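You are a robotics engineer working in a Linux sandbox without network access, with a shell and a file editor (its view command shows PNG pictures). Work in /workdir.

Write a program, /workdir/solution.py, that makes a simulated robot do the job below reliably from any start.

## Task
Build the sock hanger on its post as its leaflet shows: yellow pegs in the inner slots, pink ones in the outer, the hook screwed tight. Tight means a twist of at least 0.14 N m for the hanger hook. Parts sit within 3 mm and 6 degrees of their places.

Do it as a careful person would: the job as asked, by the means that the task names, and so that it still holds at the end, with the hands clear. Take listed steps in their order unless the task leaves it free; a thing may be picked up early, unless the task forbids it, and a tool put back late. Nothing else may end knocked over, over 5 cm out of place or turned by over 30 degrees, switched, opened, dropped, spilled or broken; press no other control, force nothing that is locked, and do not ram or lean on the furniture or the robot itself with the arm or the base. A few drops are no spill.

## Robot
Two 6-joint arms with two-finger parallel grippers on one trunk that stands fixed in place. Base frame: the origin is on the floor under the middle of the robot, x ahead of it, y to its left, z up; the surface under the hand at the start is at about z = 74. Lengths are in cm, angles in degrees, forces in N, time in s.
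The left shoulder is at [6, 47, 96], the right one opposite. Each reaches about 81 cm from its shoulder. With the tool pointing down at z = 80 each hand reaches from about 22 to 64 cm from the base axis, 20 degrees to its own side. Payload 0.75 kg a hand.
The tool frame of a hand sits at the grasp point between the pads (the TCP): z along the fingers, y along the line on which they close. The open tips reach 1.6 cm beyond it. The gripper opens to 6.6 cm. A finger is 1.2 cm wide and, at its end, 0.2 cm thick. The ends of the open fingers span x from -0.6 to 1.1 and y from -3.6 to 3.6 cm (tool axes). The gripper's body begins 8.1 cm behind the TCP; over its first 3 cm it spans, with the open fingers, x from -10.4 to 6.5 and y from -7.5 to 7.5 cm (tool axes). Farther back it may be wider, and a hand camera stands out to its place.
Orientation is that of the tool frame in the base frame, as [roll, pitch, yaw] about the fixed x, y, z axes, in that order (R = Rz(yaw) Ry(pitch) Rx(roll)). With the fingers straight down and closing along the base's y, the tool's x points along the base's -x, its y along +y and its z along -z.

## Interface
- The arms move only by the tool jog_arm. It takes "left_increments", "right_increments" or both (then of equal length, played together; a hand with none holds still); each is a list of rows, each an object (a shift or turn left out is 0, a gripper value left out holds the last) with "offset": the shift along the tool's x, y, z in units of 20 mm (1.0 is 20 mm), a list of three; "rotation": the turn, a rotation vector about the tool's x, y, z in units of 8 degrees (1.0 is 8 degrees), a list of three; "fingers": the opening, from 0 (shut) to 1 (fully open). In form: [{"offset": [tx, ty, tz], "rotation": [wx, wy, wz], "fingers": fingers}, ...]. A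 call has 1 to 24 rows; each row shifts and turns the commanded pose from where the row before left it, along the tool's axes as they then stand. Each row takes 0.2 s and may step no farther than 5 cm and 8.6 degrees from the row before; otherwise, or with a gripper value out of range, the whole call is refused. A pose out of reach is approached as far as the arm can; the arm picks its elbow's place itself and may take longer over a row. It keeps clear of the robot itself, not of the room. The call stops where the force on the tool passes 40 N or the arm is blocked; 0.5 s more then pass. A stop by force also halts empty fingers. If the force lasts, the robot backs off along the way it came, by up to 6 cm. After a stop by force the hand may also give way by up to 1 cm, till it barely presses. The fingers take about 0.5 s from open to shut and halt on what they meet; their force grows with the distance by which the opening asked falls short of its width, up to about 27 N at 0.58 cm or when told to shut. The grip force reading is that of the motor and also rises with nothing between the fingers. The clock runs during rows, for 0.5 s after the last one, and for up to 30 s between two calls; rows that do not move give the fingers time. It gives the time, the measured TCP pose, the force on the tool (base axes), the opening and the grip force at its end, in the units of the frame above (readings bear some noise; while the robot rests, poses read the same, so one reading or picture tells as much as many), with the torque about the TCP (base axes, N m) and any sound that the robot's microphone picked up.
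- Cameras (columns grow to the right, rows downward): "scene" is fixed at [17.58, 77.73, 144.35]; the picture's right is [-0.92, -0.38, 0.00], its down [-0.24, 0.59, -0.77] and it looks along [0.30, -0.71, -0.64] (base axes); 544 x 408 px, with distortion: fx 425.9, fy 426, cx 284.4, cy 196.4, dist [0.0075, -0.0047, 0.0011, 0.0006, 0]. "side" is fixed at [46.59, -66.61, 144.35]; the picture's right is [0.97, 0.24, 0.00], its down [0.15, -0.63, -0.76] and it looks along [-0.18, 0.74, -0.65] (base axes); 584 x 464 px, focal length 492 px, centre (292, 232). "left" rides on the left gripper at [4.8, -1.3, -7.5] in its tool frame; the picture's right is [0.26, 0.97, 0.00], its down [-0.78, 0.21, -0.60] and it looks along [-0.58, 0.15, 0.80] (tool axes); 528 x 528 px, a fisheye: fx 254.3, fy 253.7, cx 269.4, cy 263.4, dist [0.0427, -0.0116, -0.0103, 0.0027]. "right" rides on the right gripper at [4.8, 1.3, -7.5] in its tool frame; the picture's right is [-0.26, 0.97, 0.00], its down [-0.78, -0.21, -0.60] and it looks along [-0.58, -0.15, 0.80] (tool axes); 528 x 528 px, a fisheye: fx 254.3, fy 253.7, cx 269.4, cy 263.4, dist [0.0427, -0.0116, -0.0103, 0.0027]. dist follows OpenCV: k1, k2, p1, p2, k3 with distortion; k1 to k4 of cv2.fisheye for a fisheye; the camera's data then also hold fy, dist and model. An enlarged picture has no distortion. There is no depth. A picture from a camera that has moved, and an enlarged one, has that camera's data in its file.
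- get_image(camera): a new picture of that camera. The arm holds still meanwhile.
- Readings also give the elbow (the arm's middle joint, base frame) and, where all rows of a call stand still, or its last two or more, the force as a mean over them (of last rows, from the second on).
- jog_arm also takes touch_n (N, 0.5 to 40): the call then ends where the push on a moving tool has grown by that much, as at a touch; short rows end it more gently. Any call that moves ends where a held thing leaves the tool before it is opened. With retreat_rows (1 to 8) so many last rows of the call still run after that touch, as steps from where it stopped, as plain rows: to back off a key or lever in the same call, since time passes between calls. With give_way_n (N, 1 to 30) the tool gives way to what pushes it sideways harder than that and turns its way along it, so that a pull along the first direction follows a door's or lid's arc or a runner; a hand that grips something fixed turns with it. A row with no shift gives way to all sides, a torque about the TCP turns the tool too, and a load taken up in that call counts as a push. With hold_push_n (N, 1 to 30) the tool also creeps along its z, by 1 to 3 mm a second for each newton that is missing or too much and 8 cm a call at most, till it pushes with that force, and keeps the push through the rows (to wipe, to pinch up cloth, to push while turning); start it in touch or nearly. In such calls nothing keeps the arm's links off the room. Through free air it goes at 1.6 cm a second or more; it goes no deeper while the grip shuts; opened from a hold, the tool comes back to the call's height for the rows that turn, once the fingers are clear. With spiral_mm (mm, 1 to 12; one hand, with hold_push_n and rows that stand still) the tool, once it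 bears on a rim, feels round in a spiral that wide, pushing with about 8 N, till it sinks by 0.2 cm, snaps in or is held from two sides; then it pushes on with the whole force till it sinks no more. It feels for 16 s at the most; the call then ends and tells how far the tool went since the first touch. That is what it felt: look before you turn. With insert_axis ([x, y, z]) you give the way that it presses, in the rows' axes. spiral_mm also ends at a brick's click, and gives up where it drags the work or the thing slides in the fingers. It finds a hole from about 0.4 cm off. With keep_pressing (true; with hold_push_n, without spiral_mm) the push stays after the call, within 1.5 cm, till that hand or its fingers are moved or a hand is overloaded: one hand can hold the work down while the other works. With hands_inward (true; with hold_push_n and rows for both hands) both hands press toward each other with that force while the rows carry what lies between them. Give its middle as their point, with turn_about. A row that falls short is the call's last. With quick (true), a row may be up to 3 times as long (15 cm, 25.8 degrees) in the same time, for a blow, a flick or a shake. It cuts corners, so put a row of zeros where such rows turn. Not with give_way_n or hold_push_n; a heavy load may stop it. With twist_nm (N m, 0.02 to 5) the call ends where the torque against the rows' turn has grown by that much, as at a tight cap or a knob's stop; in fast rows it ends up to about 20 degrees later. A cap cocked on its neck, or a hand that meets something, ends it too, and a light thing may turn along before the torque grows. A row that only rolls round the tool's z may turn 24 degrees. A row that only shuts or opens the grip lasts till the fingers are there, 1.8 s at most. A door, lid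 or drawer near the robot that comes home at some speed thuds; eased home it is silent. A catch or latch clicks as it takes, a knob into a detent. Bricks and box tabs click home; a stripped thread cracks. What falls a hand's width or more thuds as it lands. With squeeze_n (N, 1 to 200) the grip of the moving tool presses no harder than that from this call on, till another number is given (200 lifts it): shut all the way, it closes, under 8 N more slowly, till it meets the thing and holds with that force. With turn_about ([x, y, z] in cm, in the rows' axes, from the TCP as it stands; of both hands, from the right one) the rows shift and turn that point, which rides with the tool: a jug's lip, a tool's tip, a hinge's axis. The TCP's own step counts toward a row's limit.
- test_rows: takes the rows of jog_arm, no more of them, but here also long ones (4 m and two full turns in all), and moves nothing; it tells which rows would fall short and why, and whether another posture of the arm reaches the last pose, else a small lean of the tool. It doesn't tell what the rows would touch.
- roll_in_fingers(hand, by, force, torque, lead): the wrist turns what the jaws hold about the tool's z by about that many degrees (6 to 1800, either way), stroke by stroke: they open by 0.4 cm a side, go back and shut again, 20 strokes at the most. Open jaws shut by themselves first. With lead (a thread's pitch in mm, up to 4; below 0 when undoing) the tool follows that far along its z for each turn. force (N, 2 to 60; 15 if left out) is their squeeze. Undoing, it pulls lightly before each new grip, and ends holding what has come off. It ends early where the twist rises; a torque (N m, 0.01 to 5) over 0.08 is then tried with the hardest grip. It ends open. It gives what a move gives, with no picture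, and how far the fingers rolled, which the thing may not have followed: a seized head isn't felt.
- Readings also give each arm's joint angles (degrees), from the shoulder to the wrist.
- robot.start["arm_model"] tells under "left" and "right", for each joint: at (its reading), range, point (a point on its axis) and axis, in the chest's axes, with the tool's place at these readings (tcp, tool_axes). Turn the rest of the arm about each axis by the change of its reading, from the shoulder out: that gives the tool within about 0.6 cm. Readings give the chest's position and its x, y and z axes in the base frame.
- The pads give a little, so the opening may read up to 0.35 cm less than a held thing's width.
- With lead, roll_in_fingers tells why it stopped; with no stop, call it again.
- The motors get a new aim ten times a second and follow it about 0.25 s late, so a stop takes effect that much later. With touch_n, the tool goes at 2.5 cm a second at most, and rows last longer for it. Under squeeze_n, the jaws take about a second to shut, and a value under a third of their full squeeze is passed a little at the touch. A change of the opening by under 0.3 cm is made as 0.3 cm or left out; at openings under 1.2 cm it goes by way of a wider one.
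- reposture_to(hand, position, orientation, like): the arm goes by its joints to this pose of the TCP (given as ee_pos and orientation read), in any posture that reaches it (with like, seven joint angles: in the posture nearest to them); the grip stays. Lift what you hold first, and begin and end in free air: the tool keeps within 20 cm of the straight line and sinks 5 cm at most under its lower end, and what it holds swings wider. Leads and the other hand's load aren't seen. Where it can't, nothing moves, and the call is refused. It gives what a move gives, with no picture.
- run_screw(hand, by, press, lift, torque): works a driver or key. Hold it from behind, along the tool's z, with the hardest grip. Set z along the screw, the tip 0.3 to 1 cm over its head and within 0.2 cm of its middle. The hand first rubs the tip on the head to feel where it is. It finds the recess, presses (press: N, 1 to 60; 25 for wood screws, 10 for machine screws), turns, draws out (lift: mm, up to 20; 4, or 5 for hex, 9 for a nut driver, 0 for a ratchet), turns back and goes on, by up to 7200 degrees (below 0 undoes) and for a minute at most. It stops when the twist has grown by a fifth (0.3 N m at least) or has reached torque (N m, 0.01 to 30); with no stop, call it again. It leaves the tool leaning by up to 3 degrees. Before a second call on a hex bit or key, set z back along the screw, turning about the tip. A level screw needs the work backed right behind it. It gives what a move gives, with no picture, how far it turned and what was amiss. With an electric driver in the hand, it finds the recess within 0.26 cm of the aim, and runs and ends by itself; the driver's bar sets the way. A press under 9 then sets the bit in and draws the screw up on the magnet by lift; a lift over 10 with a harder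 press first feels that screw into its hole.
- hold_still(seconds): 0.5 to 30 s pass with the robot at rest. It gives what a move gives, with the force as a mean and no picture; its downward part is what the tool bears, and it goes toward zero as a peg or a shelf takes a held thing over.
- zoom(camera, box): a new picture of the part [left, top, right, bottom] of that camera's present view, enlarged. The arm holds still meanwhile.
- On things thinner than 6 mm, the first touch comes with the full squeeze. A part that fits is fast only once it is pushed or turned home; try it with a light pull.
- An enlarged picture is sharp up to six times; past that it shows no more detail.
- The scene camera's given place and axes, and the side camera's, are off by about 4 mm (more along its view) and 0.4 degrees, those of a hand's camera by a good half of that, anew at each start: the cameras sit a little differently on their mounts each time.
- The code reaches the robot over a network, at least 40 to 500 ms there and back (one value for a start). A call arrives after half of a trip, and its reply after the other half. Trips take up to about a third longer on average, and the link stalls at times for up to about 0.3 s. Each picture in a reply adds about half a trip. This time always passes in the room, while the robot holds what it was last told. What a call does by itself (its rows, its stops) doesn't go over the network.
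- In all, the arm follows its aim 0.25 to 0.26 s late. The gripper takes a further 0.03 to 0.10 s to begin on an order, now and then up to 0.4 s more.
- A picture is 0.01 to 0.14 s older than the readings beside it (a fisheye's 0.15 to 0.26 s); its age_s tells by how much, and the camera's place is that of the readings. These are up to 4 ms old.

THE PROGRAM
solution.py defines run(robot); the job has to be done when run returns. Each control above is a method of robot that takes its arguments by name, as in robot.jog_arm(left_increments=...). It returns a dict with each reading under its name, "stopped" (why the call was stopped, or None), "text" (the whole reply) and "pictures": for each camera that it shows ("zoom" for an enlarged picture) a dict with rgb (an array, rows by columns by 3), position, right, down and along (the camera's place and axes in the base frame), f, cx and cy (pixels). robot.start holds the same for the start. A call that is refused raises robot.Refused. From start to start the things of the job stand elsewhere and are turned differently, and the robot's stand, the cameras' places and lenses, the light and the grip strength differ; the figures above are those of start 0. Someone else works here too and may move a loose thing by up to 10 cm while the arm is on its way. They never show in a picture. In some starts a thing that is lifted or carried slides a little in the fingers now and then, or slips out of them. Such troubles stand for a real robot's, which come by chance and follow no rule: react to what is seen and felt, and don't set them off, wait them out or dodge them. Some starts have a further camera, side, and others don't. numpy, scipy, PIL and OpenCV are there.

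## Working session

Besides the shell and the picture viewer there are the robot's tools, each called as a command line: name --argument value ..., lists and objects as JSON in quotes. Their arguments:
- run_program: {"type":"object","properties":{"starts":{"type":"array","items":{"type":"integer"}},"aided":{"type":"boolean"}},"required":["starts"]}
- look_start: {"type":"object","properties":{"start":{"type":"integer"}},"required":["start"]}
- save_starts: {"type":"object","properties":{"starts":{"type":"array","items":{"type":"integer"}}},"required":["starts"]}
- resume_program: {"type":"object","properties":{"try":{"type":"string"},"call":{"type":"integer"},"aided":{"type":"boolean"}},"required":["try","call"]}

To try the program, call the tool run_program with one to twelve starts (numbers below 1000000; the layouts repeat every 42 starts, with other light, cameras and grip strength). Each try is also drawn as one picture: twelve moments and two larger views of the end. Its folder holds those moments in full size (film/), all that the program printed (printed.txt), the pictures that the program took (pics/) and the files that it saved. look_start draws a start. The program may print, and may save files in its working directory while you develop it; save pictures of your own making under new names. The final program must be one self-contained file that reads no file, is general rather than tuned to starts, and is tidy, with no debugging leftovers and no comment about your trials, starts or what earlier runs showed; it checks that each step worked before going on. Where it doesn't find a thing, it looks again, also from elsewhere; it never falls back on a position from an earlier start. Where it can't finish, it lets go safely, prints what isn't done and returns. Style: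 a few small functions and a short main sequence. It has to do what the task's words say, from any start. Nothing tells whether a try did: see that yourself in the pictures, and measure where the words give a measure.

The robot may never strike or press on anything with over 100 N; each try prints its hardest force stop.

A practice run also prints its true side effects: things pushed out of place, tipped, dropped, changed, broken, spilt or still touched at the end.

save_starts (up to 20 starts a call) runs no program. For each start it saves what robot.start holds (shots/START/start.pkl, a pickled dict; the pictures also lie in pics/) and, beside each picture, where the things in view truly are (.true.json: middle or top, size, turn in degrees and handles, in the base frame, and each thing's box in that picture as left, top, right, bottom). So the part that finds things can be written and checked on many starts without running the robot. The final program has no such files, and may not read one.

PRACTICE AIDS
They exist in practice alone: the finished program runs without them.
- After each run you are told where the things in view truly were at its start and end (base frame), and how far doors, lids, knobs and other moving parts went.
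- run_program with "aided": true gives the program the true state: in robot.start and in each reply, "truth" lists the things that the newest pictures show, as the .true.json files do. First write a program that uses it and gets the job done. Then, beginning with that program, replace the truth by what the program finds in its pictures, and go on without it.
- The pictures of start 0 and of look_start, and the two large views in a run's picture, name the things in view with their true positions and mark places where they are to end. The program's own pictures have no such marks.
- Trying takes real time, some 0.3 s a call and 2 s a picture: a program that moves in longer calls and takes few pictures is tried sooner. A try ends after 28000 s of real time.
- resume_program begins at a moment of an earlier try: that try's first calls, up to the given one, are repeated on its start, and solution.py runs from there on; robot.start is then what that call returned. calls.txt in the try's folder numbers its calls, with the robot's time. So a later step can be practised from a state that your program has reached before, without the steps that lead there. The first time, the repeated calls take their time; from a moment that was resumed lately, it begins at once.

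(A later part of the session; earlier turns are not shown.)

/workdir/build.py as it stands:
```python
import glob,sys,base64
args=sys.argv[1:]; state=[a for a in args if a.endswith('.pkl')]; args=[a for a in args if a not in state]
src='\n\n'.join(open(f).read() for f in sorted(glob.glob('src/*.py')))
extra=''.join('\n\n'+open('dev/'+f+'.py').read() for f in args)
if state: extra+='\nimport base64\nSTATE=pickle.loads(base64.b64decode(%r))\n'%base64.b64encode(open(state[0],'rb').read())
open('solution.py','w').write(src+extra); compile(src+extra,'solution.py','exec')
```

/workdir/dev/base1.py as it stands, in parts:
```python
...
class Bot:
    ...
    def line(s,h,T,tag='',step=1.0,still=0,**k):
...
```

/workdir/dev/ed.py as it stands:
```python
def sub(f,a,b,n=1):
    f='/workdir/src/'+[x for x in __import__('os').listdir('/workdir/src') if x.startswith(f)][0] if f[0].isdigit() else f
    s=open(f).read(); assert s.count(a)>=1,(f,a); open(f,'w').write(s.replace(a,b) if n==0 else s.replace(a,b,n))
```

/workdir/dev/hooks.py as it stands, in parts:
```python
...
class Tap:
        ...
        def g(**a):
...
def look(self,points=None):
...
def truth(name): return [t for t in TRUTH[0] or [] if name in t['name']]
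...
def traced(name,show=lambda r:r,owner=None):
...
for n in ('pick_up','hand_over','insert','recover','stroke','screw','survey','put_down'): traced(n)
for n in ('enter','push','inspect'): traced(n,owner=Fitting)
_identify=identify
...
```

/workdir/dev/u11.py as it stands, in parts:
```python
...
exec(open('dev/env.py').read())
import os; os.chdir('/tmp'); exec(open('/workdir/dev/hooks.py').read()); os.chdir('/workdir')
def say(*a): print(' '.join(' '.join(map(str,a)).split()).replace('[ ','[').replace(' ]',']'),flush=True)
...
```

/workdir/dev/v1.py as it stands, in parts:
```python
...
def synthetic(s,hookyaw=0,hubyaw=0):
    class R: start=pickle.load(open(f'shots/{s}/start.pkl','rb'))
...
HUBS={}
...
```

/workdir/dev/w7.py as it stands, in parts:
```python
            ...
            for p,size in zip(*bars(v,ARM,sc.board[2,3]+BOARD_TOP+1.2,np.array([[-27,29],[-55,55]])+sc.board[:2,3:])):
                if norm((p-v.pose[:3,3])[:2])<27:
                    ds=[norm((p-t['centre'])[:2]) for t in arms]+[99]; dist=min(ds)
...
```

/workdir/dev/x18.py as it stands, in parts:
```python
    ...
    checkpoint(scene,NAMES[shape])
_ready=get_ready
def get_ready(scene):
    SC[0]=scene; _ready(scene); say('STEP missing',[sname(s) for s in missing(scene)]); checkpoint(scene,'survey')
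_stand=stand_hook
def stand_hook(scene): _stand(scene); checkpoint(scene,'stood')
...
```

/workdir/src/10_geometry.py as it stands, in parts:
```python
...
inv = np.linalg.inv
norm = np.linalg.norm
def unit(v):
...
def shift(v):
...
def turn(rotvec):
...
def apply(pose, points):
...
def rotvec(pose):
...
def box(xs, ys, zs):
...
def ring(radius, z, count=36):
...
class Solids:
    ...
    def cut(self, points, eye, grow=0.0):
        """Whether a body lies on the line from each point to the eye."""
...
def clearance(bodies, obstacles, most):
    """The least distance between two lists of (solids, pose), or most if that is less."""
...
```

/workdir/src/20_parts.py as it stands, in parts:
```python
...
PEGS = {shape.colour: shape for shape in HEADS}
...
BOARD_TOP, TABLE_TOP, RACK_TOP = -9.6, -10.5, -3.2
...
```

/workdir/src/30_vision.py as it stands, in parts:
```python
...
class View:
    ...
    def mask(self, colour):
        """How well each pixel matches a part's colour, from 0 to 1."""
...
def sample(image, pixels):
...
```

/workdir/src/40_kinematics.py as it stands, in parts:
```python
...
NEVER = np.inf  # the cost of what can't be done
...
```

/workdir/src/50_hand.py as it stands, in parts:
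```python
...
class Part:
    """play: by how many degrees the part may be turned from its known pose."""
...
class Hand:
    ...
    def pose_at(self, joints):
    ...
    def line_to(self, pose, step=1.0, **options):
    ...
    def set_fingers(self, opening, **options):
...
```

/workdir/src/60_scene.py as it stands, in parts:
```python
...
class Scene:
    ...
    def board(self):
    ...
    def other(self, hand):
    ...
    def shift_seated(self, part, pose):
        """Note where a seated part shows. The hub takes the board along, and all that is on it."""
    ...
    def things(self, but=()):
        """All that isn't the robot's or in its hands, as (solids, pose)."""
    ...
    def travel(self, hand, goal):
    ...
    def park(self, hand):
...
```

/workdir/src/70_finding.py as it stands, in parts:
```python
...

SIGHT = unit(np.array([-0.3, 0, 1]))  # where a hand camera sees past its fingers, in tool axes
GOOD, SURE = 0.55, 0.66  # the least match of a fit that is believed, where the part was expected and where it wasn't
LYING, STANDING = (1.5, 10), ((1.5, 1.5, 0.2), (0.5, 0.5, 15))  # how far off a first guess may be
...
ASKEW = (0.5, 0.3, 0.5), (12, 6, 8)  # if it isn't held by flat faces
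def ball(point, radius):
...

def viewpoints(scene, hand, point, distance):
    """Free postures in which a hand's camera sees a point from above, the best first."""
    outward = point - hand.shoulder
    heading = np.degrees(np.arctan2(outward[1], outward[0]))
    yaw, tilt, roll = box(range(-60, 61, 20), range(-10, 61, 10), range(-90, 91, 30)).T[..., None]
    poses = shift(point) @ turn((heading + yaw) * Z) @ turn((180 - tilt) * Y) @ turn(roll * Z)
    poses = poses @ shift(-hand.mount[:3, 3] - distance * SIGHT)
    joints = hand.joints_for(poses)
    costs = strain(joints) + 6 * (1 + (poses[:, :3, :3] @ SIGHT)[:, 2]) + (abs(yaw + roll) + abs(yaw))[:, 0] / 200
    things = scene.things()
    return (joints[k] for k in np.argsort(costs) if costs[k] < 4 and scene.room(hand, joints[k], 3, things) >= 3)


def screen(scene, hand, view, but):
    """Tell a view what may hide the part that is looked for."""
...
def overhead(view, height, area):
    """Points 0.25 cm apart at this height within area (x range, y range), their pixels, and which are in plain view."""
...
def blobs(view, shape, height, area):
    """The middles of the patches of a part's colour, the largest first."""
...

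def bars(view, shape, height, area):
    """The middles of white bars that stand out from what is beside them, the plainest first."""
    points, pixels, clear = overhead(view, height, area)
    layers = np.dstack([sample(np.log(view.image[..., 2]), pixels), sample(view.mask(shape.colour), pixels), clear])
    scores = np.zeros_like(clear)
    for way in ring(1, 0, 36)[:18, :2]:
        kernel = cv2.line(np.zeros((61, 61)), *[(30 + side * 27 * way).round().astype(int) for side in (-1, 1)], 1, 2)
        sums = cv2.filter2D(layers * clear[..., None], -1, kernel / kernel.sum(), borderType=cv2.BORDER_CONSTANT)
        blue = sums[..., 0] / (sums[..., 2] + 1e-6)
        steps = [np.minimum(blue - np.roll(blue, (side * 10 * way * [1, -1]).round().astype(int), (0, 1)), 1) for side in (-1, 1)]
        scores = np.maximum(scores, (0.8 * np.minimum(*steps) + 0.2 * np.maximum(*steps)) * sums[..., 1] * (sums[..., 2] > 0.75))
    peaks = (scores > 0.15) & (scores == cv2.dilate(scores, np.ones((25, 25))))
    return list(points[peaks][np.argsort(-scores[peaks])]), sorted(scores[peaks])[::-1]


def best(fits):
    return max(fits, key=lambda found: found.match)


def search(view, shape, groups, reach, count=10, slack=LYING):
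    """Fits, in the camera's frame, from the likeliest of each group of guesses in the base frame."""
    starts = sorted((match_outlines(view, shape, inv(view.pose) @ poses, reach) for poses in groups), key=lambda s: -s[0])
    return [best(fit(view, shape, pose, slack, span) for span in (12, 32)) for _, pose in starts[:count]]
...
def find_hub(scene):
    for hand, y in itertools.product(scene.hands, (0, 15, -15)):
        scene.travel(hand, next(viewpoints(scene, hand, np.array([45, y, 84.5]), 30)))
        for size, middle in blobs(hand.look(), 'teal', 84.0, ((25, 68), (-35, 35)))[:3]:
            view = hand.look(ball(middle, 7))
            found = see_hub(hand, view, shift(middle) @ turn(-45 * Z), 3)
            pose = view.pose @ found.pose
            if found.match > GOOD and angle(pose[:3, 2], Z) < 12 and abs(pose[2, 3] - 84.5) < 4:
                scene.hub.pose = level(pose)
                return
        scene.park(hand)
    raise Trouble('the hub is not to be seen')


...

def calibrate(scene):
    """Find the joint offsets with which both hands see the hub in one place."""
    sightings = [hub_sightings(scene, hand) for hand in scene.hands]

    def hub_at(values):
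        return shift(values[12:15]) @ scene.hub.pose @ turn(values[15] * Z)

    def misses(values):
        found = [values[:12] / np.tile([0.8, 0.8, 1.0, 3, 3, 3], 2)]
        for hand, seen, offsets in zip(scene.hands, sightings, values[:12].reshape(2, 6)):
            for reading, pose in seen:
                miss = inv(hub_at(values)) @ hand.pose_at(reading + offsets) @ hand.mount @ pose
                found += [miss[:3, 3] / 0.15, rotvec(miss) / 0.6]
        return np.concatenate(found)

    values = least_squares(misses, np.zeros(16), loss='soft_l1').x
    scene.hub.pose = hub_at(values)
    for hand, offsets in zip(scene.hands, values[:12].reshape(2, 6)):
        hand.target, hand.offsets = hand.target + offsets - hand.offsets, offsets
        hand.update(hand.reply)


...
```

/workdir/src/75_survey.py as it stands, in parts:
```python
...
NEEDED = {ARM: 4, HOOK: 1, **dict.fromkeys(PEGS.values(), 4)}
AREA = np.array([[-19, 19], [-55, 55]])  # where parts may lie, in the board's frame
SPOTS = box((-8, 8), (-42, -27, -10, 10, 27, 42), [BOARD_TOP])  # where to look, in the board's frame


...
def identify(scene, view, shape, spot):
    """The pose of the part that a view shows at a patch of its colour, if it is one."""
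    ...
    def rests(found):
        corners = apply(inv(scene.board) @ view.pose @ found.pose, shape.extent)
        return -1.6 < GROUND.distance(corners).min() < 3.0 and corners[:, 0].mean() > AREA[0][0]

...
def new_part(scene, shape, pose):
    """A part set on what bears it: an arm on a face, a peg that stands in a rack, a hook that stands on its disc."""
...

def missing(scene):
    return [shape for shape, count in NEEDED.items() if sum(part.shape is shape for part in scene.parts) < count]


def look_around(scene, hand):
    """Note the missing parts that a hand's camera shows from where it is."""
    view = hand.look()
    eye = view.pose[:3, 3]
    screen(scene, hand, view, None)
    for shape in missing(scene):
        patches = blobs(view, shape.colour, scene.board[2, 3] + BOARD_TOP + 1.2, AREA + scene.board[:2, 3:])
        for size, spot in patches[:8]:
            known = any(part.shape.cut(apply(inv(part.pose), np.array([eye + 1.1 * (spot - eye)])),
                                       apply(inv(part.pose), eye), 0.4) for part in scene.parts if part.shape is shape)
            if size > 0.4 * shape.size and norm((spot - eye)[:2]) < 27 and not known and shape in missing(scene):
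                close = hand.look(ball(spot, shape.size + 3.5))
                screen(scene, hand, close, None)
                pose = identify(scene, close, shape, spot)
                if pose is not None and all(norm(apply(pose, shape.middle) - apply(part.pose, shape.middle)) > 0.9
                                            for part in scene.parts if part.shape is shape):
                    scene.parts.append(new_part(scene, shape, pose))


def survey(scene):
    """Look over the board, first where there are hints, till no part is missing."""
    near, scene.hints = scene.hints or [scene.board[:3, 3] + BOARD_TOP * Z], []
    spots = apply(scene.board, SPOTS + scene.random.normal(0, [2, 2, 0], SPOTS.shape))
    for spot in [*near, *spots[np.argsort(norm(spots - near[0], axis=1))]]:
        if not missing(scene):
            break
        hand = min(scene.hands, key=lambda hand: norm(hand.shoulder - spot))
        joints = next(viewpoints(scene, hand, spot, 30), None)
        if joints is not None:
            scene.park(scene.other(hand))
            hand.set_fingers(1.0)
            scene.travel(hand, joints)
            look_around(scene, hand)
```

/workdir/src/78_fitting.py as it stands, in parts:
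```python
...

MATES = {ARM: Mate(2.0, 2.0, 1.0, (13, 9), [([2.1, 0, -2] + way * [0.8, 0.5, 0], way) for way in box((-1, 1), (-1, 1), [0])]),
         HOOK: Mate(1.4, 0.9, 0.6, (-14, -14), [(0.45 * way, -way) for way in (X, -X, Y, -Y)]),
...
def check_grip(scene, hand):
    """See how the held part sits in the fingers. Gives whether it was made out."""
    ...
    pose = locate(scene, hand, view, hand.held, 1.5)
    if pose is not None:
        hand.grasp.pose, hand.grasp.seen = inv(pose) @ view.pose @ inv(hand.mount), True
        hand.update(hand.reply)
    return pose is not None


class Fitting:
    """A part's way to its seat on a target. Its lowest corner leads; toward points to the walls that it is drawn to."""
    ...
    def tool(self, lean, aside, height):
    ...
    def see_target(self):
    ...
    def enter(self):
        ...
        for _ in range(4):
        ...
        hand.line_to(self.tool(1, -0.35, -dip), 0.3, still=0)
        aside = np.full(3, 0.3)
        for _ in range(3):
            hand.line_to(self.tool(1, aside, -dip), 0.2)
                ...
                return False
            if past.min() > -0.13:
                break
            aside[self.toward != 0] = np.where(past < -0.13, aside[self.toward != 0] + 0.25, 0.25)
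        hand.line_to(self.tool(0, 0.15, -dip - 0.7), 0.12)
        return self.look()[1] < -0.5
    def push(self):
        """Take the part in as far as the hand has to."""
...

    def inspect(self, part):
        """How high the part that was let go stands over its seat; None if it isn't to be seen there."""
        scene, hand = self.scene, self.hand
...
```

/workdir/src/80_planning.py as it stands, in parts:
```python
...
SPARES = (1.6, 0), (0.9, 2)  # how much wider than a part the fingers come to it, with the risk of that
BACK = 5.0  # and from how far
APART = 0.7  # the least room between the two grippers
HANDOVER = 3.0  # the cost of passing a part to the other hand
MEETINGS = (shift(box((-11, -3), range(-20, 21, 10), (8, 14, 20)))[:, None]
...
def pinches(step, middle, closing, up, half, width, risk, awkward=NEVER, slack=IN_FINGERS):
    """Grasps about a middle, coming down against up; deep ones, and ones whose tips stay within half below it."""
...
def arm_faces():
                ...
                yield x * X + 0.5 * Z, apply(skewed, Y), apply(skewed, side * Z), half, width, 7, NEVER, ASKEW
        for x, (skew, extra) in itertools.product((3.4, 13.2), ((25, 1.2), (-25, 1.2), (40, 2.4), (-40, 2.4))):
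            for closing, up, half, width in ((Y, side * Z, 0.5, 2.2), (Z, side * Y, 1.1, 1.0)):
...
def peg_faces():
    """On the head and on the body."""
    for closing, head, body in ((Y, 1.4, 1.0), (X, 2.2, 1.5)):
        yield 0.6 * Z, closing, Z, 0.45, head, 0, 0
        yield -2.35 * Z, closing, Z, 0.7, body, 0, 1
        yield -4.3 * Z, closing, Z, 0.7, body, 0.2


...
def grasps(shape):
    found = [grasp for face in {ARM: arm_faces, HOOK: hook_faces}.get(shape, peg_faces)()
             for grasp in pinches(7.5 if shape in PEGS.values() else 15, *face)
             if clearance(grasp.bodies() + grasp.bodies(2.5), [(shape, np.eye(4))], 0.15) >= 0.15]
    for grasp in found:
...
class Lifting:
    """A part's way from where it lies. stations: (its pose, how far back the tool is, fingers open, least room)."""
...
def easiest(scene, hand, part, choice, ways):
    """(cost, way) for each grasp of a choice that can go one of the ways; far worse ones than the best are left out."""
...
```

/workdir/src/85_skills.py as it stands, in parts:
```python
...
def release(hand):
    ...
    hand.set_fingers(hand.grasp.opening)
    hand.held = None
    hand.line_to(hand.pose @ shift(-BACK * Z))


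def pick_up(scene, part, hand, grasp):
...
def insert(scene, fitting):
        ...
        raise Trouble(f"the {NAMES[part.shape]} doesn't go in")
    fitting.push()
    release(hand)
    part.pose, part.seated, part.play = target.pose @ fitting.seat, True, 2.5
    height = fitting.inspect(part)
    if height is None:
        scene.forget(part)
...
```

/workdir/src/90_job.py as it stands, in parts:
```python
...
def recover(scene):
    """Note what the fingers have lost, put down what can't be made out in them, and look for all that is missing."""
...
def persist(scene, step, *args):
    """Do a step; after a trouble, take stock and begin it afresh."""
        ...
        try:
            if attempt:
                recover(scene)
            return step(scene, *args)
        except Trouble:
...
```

```bash
cd /workdir && cat > /tmp/e2.py <<'EOF'
s=open('/workdir/src/70_finding.py').read()
a=s.index('def bars('); b=s.index('def best(')
s=s[:a]+'''def bars(view, shape, height, area):
    """The middles of white bars that stand out from what is beside them and beyond their ends, the plainest first."""
    points, pixels, clear = overhead(view, height, area)
    blue, white = sample(np.log(view.image[..., 2]), pixels), sample(view.mask(shape.colour), pixels)

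    def mean(image, start, end):
        kernel = cv2.line(np.zeros((73, 73)), *(36 + 4 * np.array([start, end])).round().astype(int), 1, 2)
        return cv2.filter2D(image, -1, kernel / kernel.sum(), borderType=cv2.BORDER_CONSTANT)

    scores = 0
    for way, _ in zip(ring(1, 0, 36)[:, :2], range(18)):
        across = way[::-1] * [1, -1]
        lines = [(2.5 * side * across - 6 * way, 2.5 * side * across + 6 * way) for side in (-1, 1)]
        lines += [(8 * side * way, 8.8 * side * way) for side in (-1, 1)]
        middle = [mean(image * clear, -6.5 * way, 6.5 * way) for image in (blue, white, 1)]
        steps = np.sort([middle[0] / (middle[2] + 1e-6) * mean(clear, *line) - mean(blue * clear, *line) for line in lines], 0)
        scores = np.maximum(scores, steps[:3].mean(0) * middle[1] * (middle[2] > 0.75))
    peaks = (scores > 0.1) & (scores == cv2.dilate(scores, np.ones((25, 25))))
    return list(points[peaks][np.argsort(-scores[peaks])]), sorted(scores[peaks])[::-1]


'''+s[b:]
open('/workdir/src/70_finding.py','w').write(s)
EOF
python /tmp/e2.py; python dev/w7.py
```

```text
views 100 cpu 1.262795033454895
good [12, 12, 14, 16, 17, 18, 18, 19, 19, 20, 22, 22, 23, 28, 28, 29, 30, 31, 32, 33, 34, 34, 36, 38, 38, 39, 39, 40, 41, 41, 41, 42, 43, 44, 45, 45, 45, 46, 46, 46, 47, 47, 47, 47, 48, 48, 48, 48, 49, 50, 50, 51, 51, 52, 52, 52, 53, 53, 53, 53, 53, 54, 54, 54, 55, 55, 55, 57, 57, 57, 57, 57, 57, 58, 58, 58, 58, 59, 59, 59, 59, 59, 59, 60, 60, 60, 60, 61, 61, 61, 62, 62, 62, 62, 62, 62, 63, 64, 65, 65, 65, 65, 66, 66, 66, 66, 66, 67, 68, 68, 68, 68, 69, 69, 69, 69, 70, 70, 71, 71, 71, 72, 72, 72, 72, 73, 73, 74, 75, 75, 76, 76, 77, 77, 79, 80, 80, 80, 81, 84, 90]
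bad n 285
floor [10, 10, 10, 10, 11, 11, 11, 11, 11, 11, 11, 11, 11, 11, 11, 12, 12, 12, 12, 12, 12, 12, 12, 12, 12, 12, 12, 12, 12, 13, 13, 13, 13, 13, 13, 13, 13, 14, 14, 14, 14, 14, 14, 14, 14, 14, 14, 14, 14, 14, 14, 14, 14, 14, 15, 15, 15, 15, 15, 15, 15, 16, 16, 16, 16, 16, 17, 17, 17, 17, 17, 18, 18, 18, 18, 18, 18, 18, 18, 18, 19, 19, 19, 19, 19, 19, 20, 20, 20, 20, 20, 21, 21, 21, 21, 21, 22, 22, 23, 23, 23, 24, 24, 24, 24, 24, 25, 26, 27, 27, 27, 28, 29, 29, 30, 30, 31, 31, 31, 32, 32, 34, 34, 35, 36, 36, 37, 37, 38, 38, 39, 39, 40, 40, 40, 42, 42, 42, 45, 46, 46, 46, 47, 49, 50, 50, 50, 52, 53, 54, 56, 57, 59, 61, 63, 63, 64, 67, 67, 72, 79, 80, 80, 87, 95, 103, 111, 117, 119, 120]
leaflet [10, 10, 10, 11, 12, 12, 13, 14, 14, 14, 17, 17, 17, 18, 19, 20, 23, 28, 31, 31, 32, 33, 43]
rest [10, 10, 11, 11, 11, 11, 11, 11, 11, 11, 11, 11, 11, 12, 12, 13, 13, 13, 13, 13, 14, 14, 14, 14, 15, 15, 15, 16, 17, 17, 17, 17, 18, 18, 18, 19, 19, 19, 19, 19, 20, 21, 21, 21, 21, 23, 23, 23, 24, 25, 25, 25, 26, 26, 26, 26, 26, 27, 28, 28, 29, 29, 29, 30, 30, 30, 31, 31, 32, 32, 34, 34, 34, 34, 35, 36, 36, 37, 39, 39, 41, 41, 46, 47, 47, 48, 49, 52, 55, 55, 58, 60]
[(0, 28, 9, 7, 6), (2, 30, -11, 10, 21), (2, 29, -12, 5, 24), (5, 35, 9, 37, 5), (8, 34, 1, 10, 8), (8, 39, -4, 38, 4), (10, 26, -2, 17, 7), (10, 29, -2, 17, 8), (10, 27, -12, 5, 9), (10, 48, -15, 38, 4), (10, 31, -1, 18, 8), (10, 46, 1, 19, 7), (17, 31, -1, 24, 8), (17, 26, -9, 4, 5), (17, 39, -11, 20, 5), (17, 34, -11, 9, 7), (17, 47, -9, 33, 6), (17, 32, -14, 34, 11), (17, 29, -12, 38, 11), (17, 34, -14, 16, 7), (17, 41, -3, 21, 5), (17, 26, -9, 5, 5), (21, 32, -17, 11, 9), (21, 30, -1, 12, 8), (21, 34, 0, 13, 8), (24, 58, -10, 19, 7), (24, 41, -4, 15, 4), (24, 60, -10, 19, 7), (24, 49, -10, 7, 4), (24, 36, -10, 18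, 8), (24, 47, -10, 19, 7), (24, 55, -10, 18, 8), (24, 52, -9, 19, 7), (24, 36, -7, 30, 4), (26, 28, 6, 30, 8), (26, 26, 6, 30, 8), (40, 30, -17, 15, 8), (40, 26, 2, 39, 7), (40, 55, -9, 38, 6), (40, 37, -2, 40, 9)]
missed []
```

```bash
cd /workdir && cat > /tmp/e2.py <<'EOF'
s=open('/workdir/src/70_finding.py').read()
a=s.index('def bars('); b=s.index('def best(')
s=s[:a]+'''def bars(view, shape, height, area):
    """The middles of white bars that stand out from what is beside them, the plainest first."""
    points, pixels, clear = overhead(view, height, area)
    layers = np.dstack([sample(np.log(view.image[..., 2]), pixels), sample(view.mask(shape.colour), pixels), clear])
    scores = 0
    for way in ring(1, 0, 36)[:18, :2]:
        kernel = cv2.line(np.zeros((61, 61)), *(30 + np.outer((-27, 27), way)).round().astype(int), 1, 2)
        sums = cv2.filter2D(layers * clear[..., None], -1, kernel / kernel.sum(), borderType=cv2.BORDER_CONSTANT)
        beside = np.array([np.roll(sums, (side * way * [1, -1]).round().astype(int), (0, 1)) for side in (-10, 10)])
        steps = sums[..., 0] / (sums[..., 2] + 1e-6) * beside[..., 2] - beside[..., 0]
        scores = np.maximum(scores, (0.7 * steps.min(0) + 0.3 * steps.max(0)) * sums[..., 1] * (sums[..., 2] > 0.75))
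    peaks = (scores > 0.18) & (scores == cv2.dilate(scores, np.ones((15, 15))))
    return list(points[peaks][np.argsort(-scores[peaks])]), sorted(scores[peaks])[::-1]


'''+s[b:]
open('/workdir/src/70_finding.py','w').write(s)
EOF
python /tmp/e2.py; sed -i 's/if norm((p-v.pose\[:3,3\])\[:2\])<27:/if norm((p-v.pose[:3,3])[:2])<27 and p[0]-sc.board[0,3]>-22:/' dev/w7.py; python dev/w7.py
```

```text
views 100 cpu 0.3591414999961853
good [20, 21, 21, 24, 25, 27, 27, 27, 27, 29, 32, 32, 33, 34, 34, 36, 39, 39, 39, 40, 40, 41, 41, 43, 43, 44, 45, 45, 46, 46, 46, 46, 47, 47, 47, 48, 49, 49, 49, 49, 51, 51, 51, 52, 52, 52, 53, 53, 53, 54, 54, 55, 55, 55, 56, 56, 56, 57, 57, 57, 57, 57, 57, 59, 59, 59, 59, 59, 60, 60, 61, 61, 62, 62, 63, 63, 64, 64, 65, 65, 65, 66, 66, 67, 67, 67, 67, 67, 67, 67, 68, 68, 69, 69, 70, 70, 71, 71, 71, 72, 72, 72, 72, 72, 72, 73, 73, 73, 73, 74, 74, 75, 75, 75, 75, 75, 76, 76, 76, 76, 77, 77, 77, 78, 79, 80, 81, 81, 82, 83, 83, 84, 84, 85, 85, 90, 91, 93]
bad n 121
floor [18, 18, 19, 21, 21, 21, 22, 23, 23, 23, 24, 25, 25, 26, 26, 28, 28, 29, 29, 29, 30, 30, 31, 32, 33, 33, 33, 33, 35, 36, 37, 37, 40, 40, 42, 44, 45, 46, 47, 47, 49, 53, 62, 63, 64, 65, 66, 66, 71, 91]
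leaflet [18, 19, 19, 19, 22, 22, 29, 31]
rest [18, 19, 19, 19, 19, 19, 20, 20, 20, 21, 21, 21, 21, 22, 22, 22, 22, 22, 22, 23, 23, 23, 24, 24, 24, 25, 25, 25, 25, 25, 26, 26, 27, 27, 27, 28, 29, 29, 29, 29, 29, 30, 30, 31, 32, 32, 33, 33, 33, 35, 36, 37, 37, 39, 40, 42, 46, 46, 52, 52, 56, 61, 63]
[(2, 29, -2, 32, 4), (5, 28, 9, 35, 7), (5, 29, -7, 32, 4), (5, 27, -13, 32, 10), (5, 46, 8, 35, 7), (8, 42, 0, 10, 6), (8, 33, -5, 37, 5), (8, 35, -3, 35, 5), (10, 27, -2, 16, 7), (10, 26, -2, 16, 7), (10, 29, -16, -2, 16), (10, 31, -2, 16, 7), (17, 27, 6, 29, 4), (17, 26, -12, 15, 6), (17, 37, -11, 10, 7), (17, 36, -11, 20, 5), (17, 33, -14, 33, 10), (17, 30, -11, 39, 11), (17, 29, -13, 36, 10), (21, 39, 0, 12, 9), (21, 40, 0, 12, 8), (24, 52, -10, 18, 8), (24, 63, -10, 23, 4), (24, 29, -10, 19, 8), (24, 52, -9, 19, 7), (24, 56, -9, 18, 8), (24, 37, -4, 15, 4), (24, 61, -9, 19, 7), (24, 30, -7, 30, 4), (26, 32, 9, 30, 5), (40, 46, -10, 38, 6), (40, 33, -2, 40, 9), (40, 32, -14, 30, 8)]
missed [(0, 166.7, array([-10.,  29.,  -8.])), (24, 168.1, array([-8., 26., -9.]))]
```

```bash
cd /workdir && cat > /tmp/e3.py <<'EOF'
exec(open('/workdir/dev/ed.py').read())
sub('70','''    peaks = (scores > 0.18) & (scores == cv2.dilate(scores, np.ones((15, 15))))
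    return list(points[peaks][np.argsort(-scores[peaks])]), sorted(scores[peaks])[::-1]
''','''    peaks = (scores > 0.22) & (scores == cv2.dilate(scores, np.ones((15, 15))))
    return points[peaks][np.argsort(-scores[peaks])]
''')
sub('70','''        for size, middle in blobs(hand.look(), 'teal', 84.0, ((25, 68), (-35, 35)))[:3]:
''','''        for middle in blobs(hand.look(), HUB, 84.0, ((25, 68), (-35, 35)))[:3]:
''')
sub('70','''SIGHT = unit(np.array([-0.3, 0, 1]))  # where a hand camera sees past its fingers, in tool axes
''','''BY_TIPS, CLEAR_AHEAD = unit(np.array([[-0.3, 0, 1], [-0.05, 0, 1]]))  # a hand camera's lines of sight, in tool axes
''')
sub('70','def viewpoints(scene, hand, point, distance):','def viewpoints(scene, hand, point, distance, sight=BY_TIPS):')
sub('70','SIGHT','sight',0)
sub('75','''AREA = np.array([[-19, 19], [-55, 55]])  # where parts may lie, in the board's frame
SPOTS = box((-8, 8), (-42, -27, -10, 10, 27, 42), [BOARD_TOP])  # where to look, in the board's frame
''','''AREA = np.array([[-28, 31], [-60, 60]])  # what is searched, in the board's frame
EDGE = -22  # no part lies nearer than this, or it would fall off the table
SPOTS = box((-13, 0, 13), range(-45, 46, 15), [BOARD_TOP])  # where to look, in the board's frame
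''')
sub('75','corners[:, 0].mean() > AREA[0][0]','corners[:, 0].mean() > EDGE')
s=open('/workdir/src/75_survey.py').read()
a=s.index('def missing(')
s=s[:a]+'''def missing(scene):
    return [shape for shape, count in NEEDED.items() for _ in range(count - sum(part.shape is shape for part in scene.parts))]


def look_around(scene, hand):
    """Note the missing parts that a hand's camera shows from where it is."""
    def may_be_new(spot):
        beyond = eye + 1.1 * (spot - eye)
        return norm((spot - eye)[:2]) < 27 and spot[0] > scene.board[0, 3] + EDGE and not any(
            part.shape.cut(apply(inv(part.pose), beyond[None]), apply(inv(part.pose), eye), 0.4)
            for part in scene.parts if part.shape is shape)

    view = hand.look()
    eye = view.pose[:3, 3]
    screen(scene, hand, view, None)
    for shape in dict.fromkeys(missing(scene)):
        spots = (bars if shape is ARM else blobs)(view, shape, scene.board[2, 3] + BOARD_TOP + 1.2, AREA + scene.board[:2, 3:])
        for spot in itertools.islice(filter(may_be_new, spots), missing(scene).count(shape) + 1):
            close = hand.look(ball(spot, shape.size + 3.5))
            screen(scene, hand, close, None)
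            pose = identify(scene, close, shape, spot)
            if pose is not None and all(norm(apply(pose - part.pose, shape.middle)) > 0.9
                                        for part in scene.parts if part.shape is shape):
                scene.parts.append(new_part(scene, shape, pose))
            if shape not in missing(scene):
                break


def survey(scene):
    """Look over the board, first where there are hints, till no part is missing."""
    near, scene.hints = scene.hints or [scene.board[:3, 3] + BOARD_TOP * Z], []
    spots = apply(scene.board, SPOTS + scene.random.normal(0, [2, 2, 0], SPOTS.shape))
    for spot in [*near, *spots[np.argsort(norm(spots - near[0], axis=1))]]:
        if not missing(scene):
            break
        hand = min(scene.hands, key=lambda hand: norm(hand.shoulder - spot))
        joints = next(viewpoints(scene, hand, spot, 30, CLEAR_AHEAD), None)
        if joints is not None:
            scene.park(scene.other(hand))
            hand.set_fingers(1.0)
            scene.travel(hand, joints)
            look_around(scene, hand)
'''
open('/workdir/src/75_survey.py','w').write(s)
sub('78','''        aside = np.full(3, 0.3)
''','''        aside = np.full(3, 0.2)
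''')
sub('78','''            if past.min() > -0.13:
                break
''','''            if past.min() > -0.13 or height < -0.45:
                break
''')
sub('78','self.tool(0, 0.15, -dip - 0.7)','self.tool(0, 0.08, -dip - 0.7)')
sub('78','''        if pose is not None:
            self.goal = pose @ self.seat
            self.scene.shift_seated(self.target, pose)
''','''        if pose is not None:
            self.goal = pose @ self.seat
            self.scene.shift_seated(self.target, pose)
        return pose is not None
''')
sub('78','''    def inspect(self, part):
''','''    def straighten(self):
        """A peg may have turned its arm in the socket: swing the arm to both ends of the hub's play, then to the middle."""
        hand = self.hand
        for aim in (-HUB_PLAY, HUB_PLAY, 0):
            for _ in range(4):
                seen = self.see_target()
                off = aim - rotvec(inv(self.target.pose @ self.seat) @ self.goal)[2]
                if not seen or off * np.sign(aim or off) < 0.6:
                    break
                hub = self.scene.hub.pose
                hand.line_to(hub @ turn(np.clip(off, -5, 5) * Z) @ inv(hub) @ hand.pose_at(hand.target), 0.3)

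    def inspect(self, part):
''')
sub('78','''MATES = {ARM''','''HUB_PLAY = 2.4  # degrees that the hub can turn on its post, either way
MATES = {ARM''')
sub('85','''    fitting.push()
    release(hand)
''','''    fitting.push()
    if part.shape is PEGS['pink']:
        fitting.straighten()
    release(hand)
''')
sub('85','''    hand.held = None
    hand.line_to(hand.pose @ shift(-BACK * Z))
''','''    hand.held = None
    with contextlib.suppress(Trouble):
        hand.line_to(hand.pose @ shift(-BACK * Z))
''')
EOF
python /tmp/e3.py; cat dev/v1.py | head -50; cat dev/v3.py; cat dev/v6.py
```

```text
# synthetic scenes from the truth: feasibility of every peg slot
__name__='x'; exec(open('dev/u11.py').read())
def true_things(s):
    out={}
    for f in glob.glob(f'shots/{s}/pics/*.true.json'):
        d=json.load(open(f))
        for t in (d if isinstance(d,list) else d['things']): out[t['name']+str(t['centre'])]=t
    return list(out.values())
def synthetic(s,hookyaw=0,hubyaw=0):
    class R: start=pickle.load(open(f'shots/{s}/start.pkl','rb'))
    sc=Scene(R); T=true_things(s)
    for h in sc.hands: h.joints=h.target=h.home; h.pose=h.pose_at(h.home)
    hub=next(t for t in T if 'hub' in t['name']); sc.hub.pose=shift([*hub['centre'][:2],84.5])@turn((hubyaw-45)*Z)
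    for k in range(4): p=Part(ARM,sc.hub.pose@turn(90*k*Z)); p.seated=True; sc.parts.append(p)
    p=Part(HOOK,sc.hub.pose@shift(Z)@turn(hookyaw*Z)); p.seated=True; sc.parts.append(p)
    for t in T:
        if 'peg' in t['name']: sc.parts.append(Part(PEGS[t['name'].split()[0]],shift([*t['centre'][:2],81.3])@turn(t['yaw']*Z)))
    return sc
HUBS={}
for s in range(42):
    T=true_things(s); hub=next(t for t in T if 'hub' in t['name']); HUBS.setdefault(tuple(hub['centre'][:2]),[]).append(s)
if sys.argv[0].endswith('v1.py'):
  print(sorted(HUBS.items()))
  for hub,ss in sorted(HUBS.items()):
    sc=synthetic(ss[0],45); row=[]
    for colour,shape in PEGS.items():
        part=next(p for p in sc.parts if p.shape is shape); places=free_places(sc,shape)
        for k in range(4):
            ends=[(h,g,w) for h in sc.hands for g in grasps(shape,1.6) if g.awkward<NEVER and (w:=easiest_fitting(sc,h,part,g,places[2*k:2*k+2]))]
            row.append('%2d/%-2d'%tuple(sum(e[0] is h for e in ends) for h in sc.hands))
    picks=[sum(pick_cost(sc,sc.hands[1],p,g)<NEVER for g in grasps(p.shape,1.6)) for p in sc.parts if not p.seated]
    print(hub,' '.join(row),'picks',picks,flush=True)
# picks for the far arms of all layouts, from the truth
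exec(open('dev/v1.py').read())
def arm_poses(t):
    rolls=[(90,0),(-90,0)] if abs(t['tilt']-90)<20 else [(180,180-t['tilt'])] if t['tilt']>150 else [(0,t['tilt'])]
    return [shift(t['centre'])@turn(t['yaw']*Z)@turn(p*Y)@turn(r*X)@shift(-ARM.middle) for r,p in rolls]
def loose_scene(s):
    sc=synthetic(s); sc.parts=[p for p in sc.parts if not p.seated]; arms=[t for t in true_things(s) if 'arm' in t['name']]
    sc.parts+=[new_part(sc,ARM,arm_poses(t)[0]) for t in arms]; return sc,list(zip(sc.parts[-len(arms):],arms))
if sys.argv[0].endswith('v3.py'):
  for s in eval(sys.argv[1]):
    sc,arms=loose_scene(s); row=[]
    for p,t in arms:
        for pose in arm_poses(t):
            p.pose=new_part(sc,ARM,pose).pose
            c=sorted((c,h.name[0],g.risk,gname(h,g)) for h in sc.hands for g,(c,_) in easiest(sc,h,p,grasps(ARM),[Lifting(p)]).items())
            if not c or c[0][0]>2: row.append('%s t%d n%d %s'%(t['centre'][:2],t['tilt'],len(c),'%.1f %s r%.1f %s'%c[0] if c else 'NONE'))
    if row or len(arms)<4: print(s,len(arms),' | '.join(row),flush=True)
# plan the pegs for every hub position
exec(open('dev/v1.py').read())
say=lambda *a:None
for hub,ss in sorted(HUBS.items())[int(sys.argv[1])::2]:
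    sc=synthetic(ss[0],np.random.uniform(0,360),np.random.uniform(-3,3)); row=[]; t0=time.time()
    for shape in [PEGS['yellow']]*4+[PEGS['pink']]*4:
        loose=[p for p in sc.parts if p.shape is shape and not p.seated]; r=plan(sc,loose,free_places(sc,shape))
        if not r: row.append('NONE'); continue
        part,chain,f=r; part.pose,part.seated=f.goal,True
        row.append('%d:'%sc.parts.index(f.target)+''.join(h.name[0]+('H' if apply(g.pose,TIP)[2]>-1 else 'B')+('n' if g.opening-g.width<1 else '') for h,g in chain)+'/%.1f'%(easiest(sc,f.hand,part,[chain[-1][1]],[f])[chain[-1][1]][0]-f.cost))
    print(hub,' '.join(row),'%.0fs'%(time.time()-t0),flush=True)
```

```bash
cd /workdir && cat > dev/w8.py <<'EOF'
# pick coverage for dropped parts
exec(open('dev/v1.py').read())
say=lambda *a:None
rng=np.random.default_rng(int(sys.argv[2]) if sys.argv[2:] else 0); kind=sys.argv[1]; shape={'peg':PEGS['yellow'],'arm':ARM,'hook':HOOK}[kind]
res=[]; t0=time.time(); hubs=sorted(HUBS.items())
def rest_pose(shape):
    if shape is ARM: R=turn(rng.uniform(0,360)*Z)@[turn(90*X),turn(-90*X),turn(180*X),turn(-8*Y)][rng.integers(4)]
    elif shape is HOOK: R=turn(rng.uniform(0,360)*Z)@turn(103*Y)@turn((rng.choice([90,270])+rng.normal(0,10))*Z)
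    else: R=turn(rng.uniform(0,360)*Z)@turn(93*Y)@turn(rng.choice([0,90,90,90])*Z)
    return R
for n in range(int(sys.argv[3]) if sys.argv[3:] else 150):
    hub,ss=hubs[rng.integers(len(hubs))]; sc=synthetic(ss[0],rng.uniform(0,360))
    if shape is not PEGS['yellow']: sc.parts=[p for p in sc.parts if p.shape is not HOOK]
    if shape is ARM: sc.parts=sc.parts[:rng.integers(4)]+sc.parts[4:]
    while True:
        xy=np.array([rng.uniform(-16,14),np.clip(rng.normal(0,16),-40,40)]); R=rest_pose(shape)
        pose=sc.board@shift([*xy,BOARD_TOP-apply(R,shape.extent-shape.middle)[:,2].min()])@R@shift(-shape.middle)
        if clearance([(shape,pose)],sc.things()[1:],0.1)>=0.1: break
    p=Part(shape,pose); sc.parts.append(p)
    c=sorted((c,h.name[0],g.risk) for h in sc.hands for g,(c,_) in easiest(sc,h,p,grasps(shape),[Lifting(p)]).items())
    res.append((*xy,hub[0],c[0][0] if c else 99))
res=np.array(res); print(kind,len(grasps(shape)),'none %.2f'%(res[:,3]>90).mean(),'poor %.2f'%((res[:,3]>3)&(res[:,3]<90)).mean(),'%.0fs'%(time.time()-t0))
print([tuple(int(v) for v in r[:3]) for r in res if r[3]>90])
EOF
(python dev/w8.py peg > /tmp/o1 &  python dev/w8.py arm 0 70 > /tmp/o2; python dev/w8.py hook 0 70 >> /tmp/o2; wait); cat /tmp/o1 /tmp/o2
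```

```text
peg 1194 none 0.59 poor 0.01 64s
[(5, -11, 50), (9, -3, 45), (0, 6, 50), (4, 5, 45), (13, -7, 50), (-5, 6, 45), (-14, -6, 55), (-7, -4, 55), (-12, 0, 50), (-1, 9, 45), (0, -10, 45), (11, 9, 50), (-9, 8, 45), (10, -12, 45), (-11, 6, 50), (-1, 8, 45), (9, 0, 40), (-6, 17, 50), (12, -2, 45), (-11, -3, 50), (11, 8, 50), (1, -9, 50), (-13, 2, 40), (6, 9, 45), (10, -1, 40), (-13, -11, 50), (13, -18, 50), (9, 3, 55), (5, 12, 55), (9, -2, 45), (9, -12, 50), (6, -11, 55), (-7, -3, 55), (8, 10, 50), (-10, 4, 50), (-6, 10, 55), (12, 15, 45), (10, -4, 50), (11, -3, 50), (-2, -6, 55), (5, -12, 50), (8, 3, 45), (9, 1, 50), (-9, -9, 45), (13, 5, 40), (13, 18, 45), (-5, -5, 40), (1, 12, 45), (2, -6, 45), (5, -5, 50), (13, 8, 50), (12, 1, 45), (8, -2, 45), (-3, -5, 50), (10, 10, 45), (3, -27, 40), (-8, 5, 55), (-10, -8, 40), (1, 10, 45), (9, 4, 50), (10, 13, 50), (0, 6, 40), (-1, -5, 40), (11, -6, 45), (-9, -3, 45), (-11, 12, 45), (-5, 4, 55), (2, -5, 45), (9, 2, 45), (-3, -9, 45), (11, 8, 45), (11, -20, 45), (-10, 2, 50), (-4, -5, 40), (13, 8, 50), (7, 5, 45), (-7, -11, 55), (1, 9, 45), (-7, 0, 55), (-7, 5, 45), (9, -27, 45), (-10, 16, 50), (-9, -1, 50), (8, 2, 55), (7, 3, 40), (9, 0, 50), (9, 0, 45), (10, 0, 50), (-8, -1, 40)]
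arm 4878 none 0.04 poor 0.13 70s
[(13, -14, 45), (8, -1, 50), (11, 0, 50)]
hook 639 none 0.33 poor 0.00 23s
[(9, -3, 50), (5, 3, 40), (6, 3, 40), (10, -12, 50), (8, -1, 50), (5, -8, 45), (-6, -3, 45), (12, -2, 55), (0, -7, 55), (11, -3, 55), (10, -1, 50), (13, 0, 50), (8, 10, 40), (10, -4, 50), (5, -5, 45), (4, 0, 55), (0, -6, 50), (9, 11, 45), (9, 1, 45), (6, 5, 55), (12, 1, 45), (13, -11, 55), (3, 4, 45)]
```

```bash
cd /workdir && cat > /tmp/e4.py <<'EOF'
exec(open('/workdir/dev/ed.py').read())
sub('80','''    """On the head and on the body."""
    for closing, head, body in ((Y, 1.4, 1.0), (X, 2.2, 1.5)):
        yield 0.6 * Z, closing, Z, 0.45, head, 0, 0
        yield -2.35 * Z, closing, Z, 0.7, body, 0, 1
        yield -4.3 * Z, closing, Z, 0.7, body, 0.2
''','''    """On the head and on the body; and askew, for pegs that lie under the hanger."""
    for closing, up, head, body in ((Y, X, 1.4, 1.0), (X, Y, 2.2, 1.5)):
        yield 0.6 * Z, closing, Z, 0.45, head, 0, 0
        yield -2.35 * Z, closing, Z, 0.7, body, 0, 1
        yield -4.3 * Z, closing, Z, 0.7, body, 0.2
        for side, z, (skew, extra) in itertools.product((up, -up), (-1.7, -4.0), SKEWS):
            yield z * Z, apply(turn(skew * up), closing), side, 1.4 - body / 2, body + extra, 6 + extra, NEVER, ASKEW
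''')
sub('80','''itertools.product((3.4, 13.2), ((25, 1.2), (-25, 1.2), (40, 2.4), (-40, 2.4))):''','''itertools.product((3.4, 13.2), SKEWS):''')
sub('80','''BACK = 5.0  # and from how far
''','''BACK = 5.0  # and from how far
SKEWS = (22, 1.2), (-22, 1.2), (42, 2.4), (-42, 2.4)  # turns of the fingers across a part, with the width that they add
''')
sub('80','''             for grasp in pinches(7.5 if shape in PEGS.values() else 15, *face)
''','''             for grasp in pinches(7.5 if shape in PEGS.values() and len(face) < 8 else 15, *face)
''')
EOF
python /tmp/e4.py; python dev/w8.py peg
```

```text
peg 2828 none 0.37 poor 0.23 108s
[(9, -3, 45), (0, 6, 50), (4, 5, 45), (13, -7, 50), (-5, 6, 45), (-7, -4, 55), (0, -10, 45), (9, 0, 40), (12, -2, 45), (11, 8, 50), (1, -9, 50), (6, 9, 45), (10, -1, 40), (13, -18, 50), (9, 3, 55), (9, -2, 45), (9, -12, 50), (6, -11, 55), (10, -4, 50), (11, -3, 50), (-2, -6, 55), (5, -12, 50), (8, 3, 45), (9, 1, 50), (13, 5, 40), (-5, -5, 40), (2, -6, 45), (5, -5, 50), (13, 8, 50), (12, 1, 45), (8, -2, 45), (-3, -5, 50), (10, 10, 45), (3, -27, 40), (9, 4, 50), (10, 13, 50), (-1, -5, 40), (11, -6, 45), (-9, -3, 45), (-5, 4, 55), (2, -5, 45), (9, 2, 45), (-3, -9, 45), (11, 8, 45), (11, -20, 45), (-4, -5, 40), (13, 8, 50), (7, 5, 45), (-7, 5, 45), (9, -27, 45), (8, 2, 55), (7, 3, 40), (9, 0, 50), (9, 0, 45), (10, 0, 50), (-8, -1, 40)]
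```

```bash
cd /workdir && cat > /tmp/e5.py <<'EOF'
exec(open('/workdir/dev/ed.py').read())
sub('90','''            if attempt:
                recover(scene)
''','''            if attempt and scene.parts:
                recover(scene)
''')
sub('90','''    calibrate(scene)
    scene.hints = list(apply(scene.board, np.array([[0, 25, BOARD_TOP], [-2, -27, BOARD_TOP]])))
    survey(scene)
''','''    calibrate(scene)


def find_parts(scene):
    scene.hints = list(apply(scene.board, np.array([[0, 25, BOARD_TOP], [-2, -27, BOARD_TOP]])))
    for _ in range(2):
        survey(scene)
''')
sub('90','''        get_ready(scene)
        persist(scene, stand_hook)
''','''        for step in (get_ready, find_parts, stand_hook):
            persist(scene, step)
''')
sub('dev/x18.py','''_ready=get_ready
def get_ready(scene):
    SC[0]=scene; _ready(scene); say(''','''_gr=get_ready
def get_ready(scene): SC[0]=scene; _gr(scene)
_ready=find_parts
def find_parts(scene):
    _ready(scene); say(''')
sub('dev/hooks.py',"for n in ('enter','push','inspect'): traced(n,owner=Fitting)","""for n in ('enter','push','inspect','straighten'): traced(n,owner=Fitting)
_see=Fitting.see_target
def see_target(self):
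    r=_see(self)
    if self.target.shape is ARM:
        c=apply(self.target.pose,ARM.middle); t=min(truth('hanger arm'),key=lambda t:norm(c-t['centre']),default=None); h=truth('hub')
        say('YAW',r,'%.1f'%rotvec(inv(self.target.pose@self.seat)@self.goal)[2],'true',t and (t['yaw']+90)%90-45,'hub',h and h[0]['yaw']+45)
    return r
Fitting.see_target=see_target""")
EOF
python /tmp/e5.py; python build.py hooks x18
```

```text
(no output)
```

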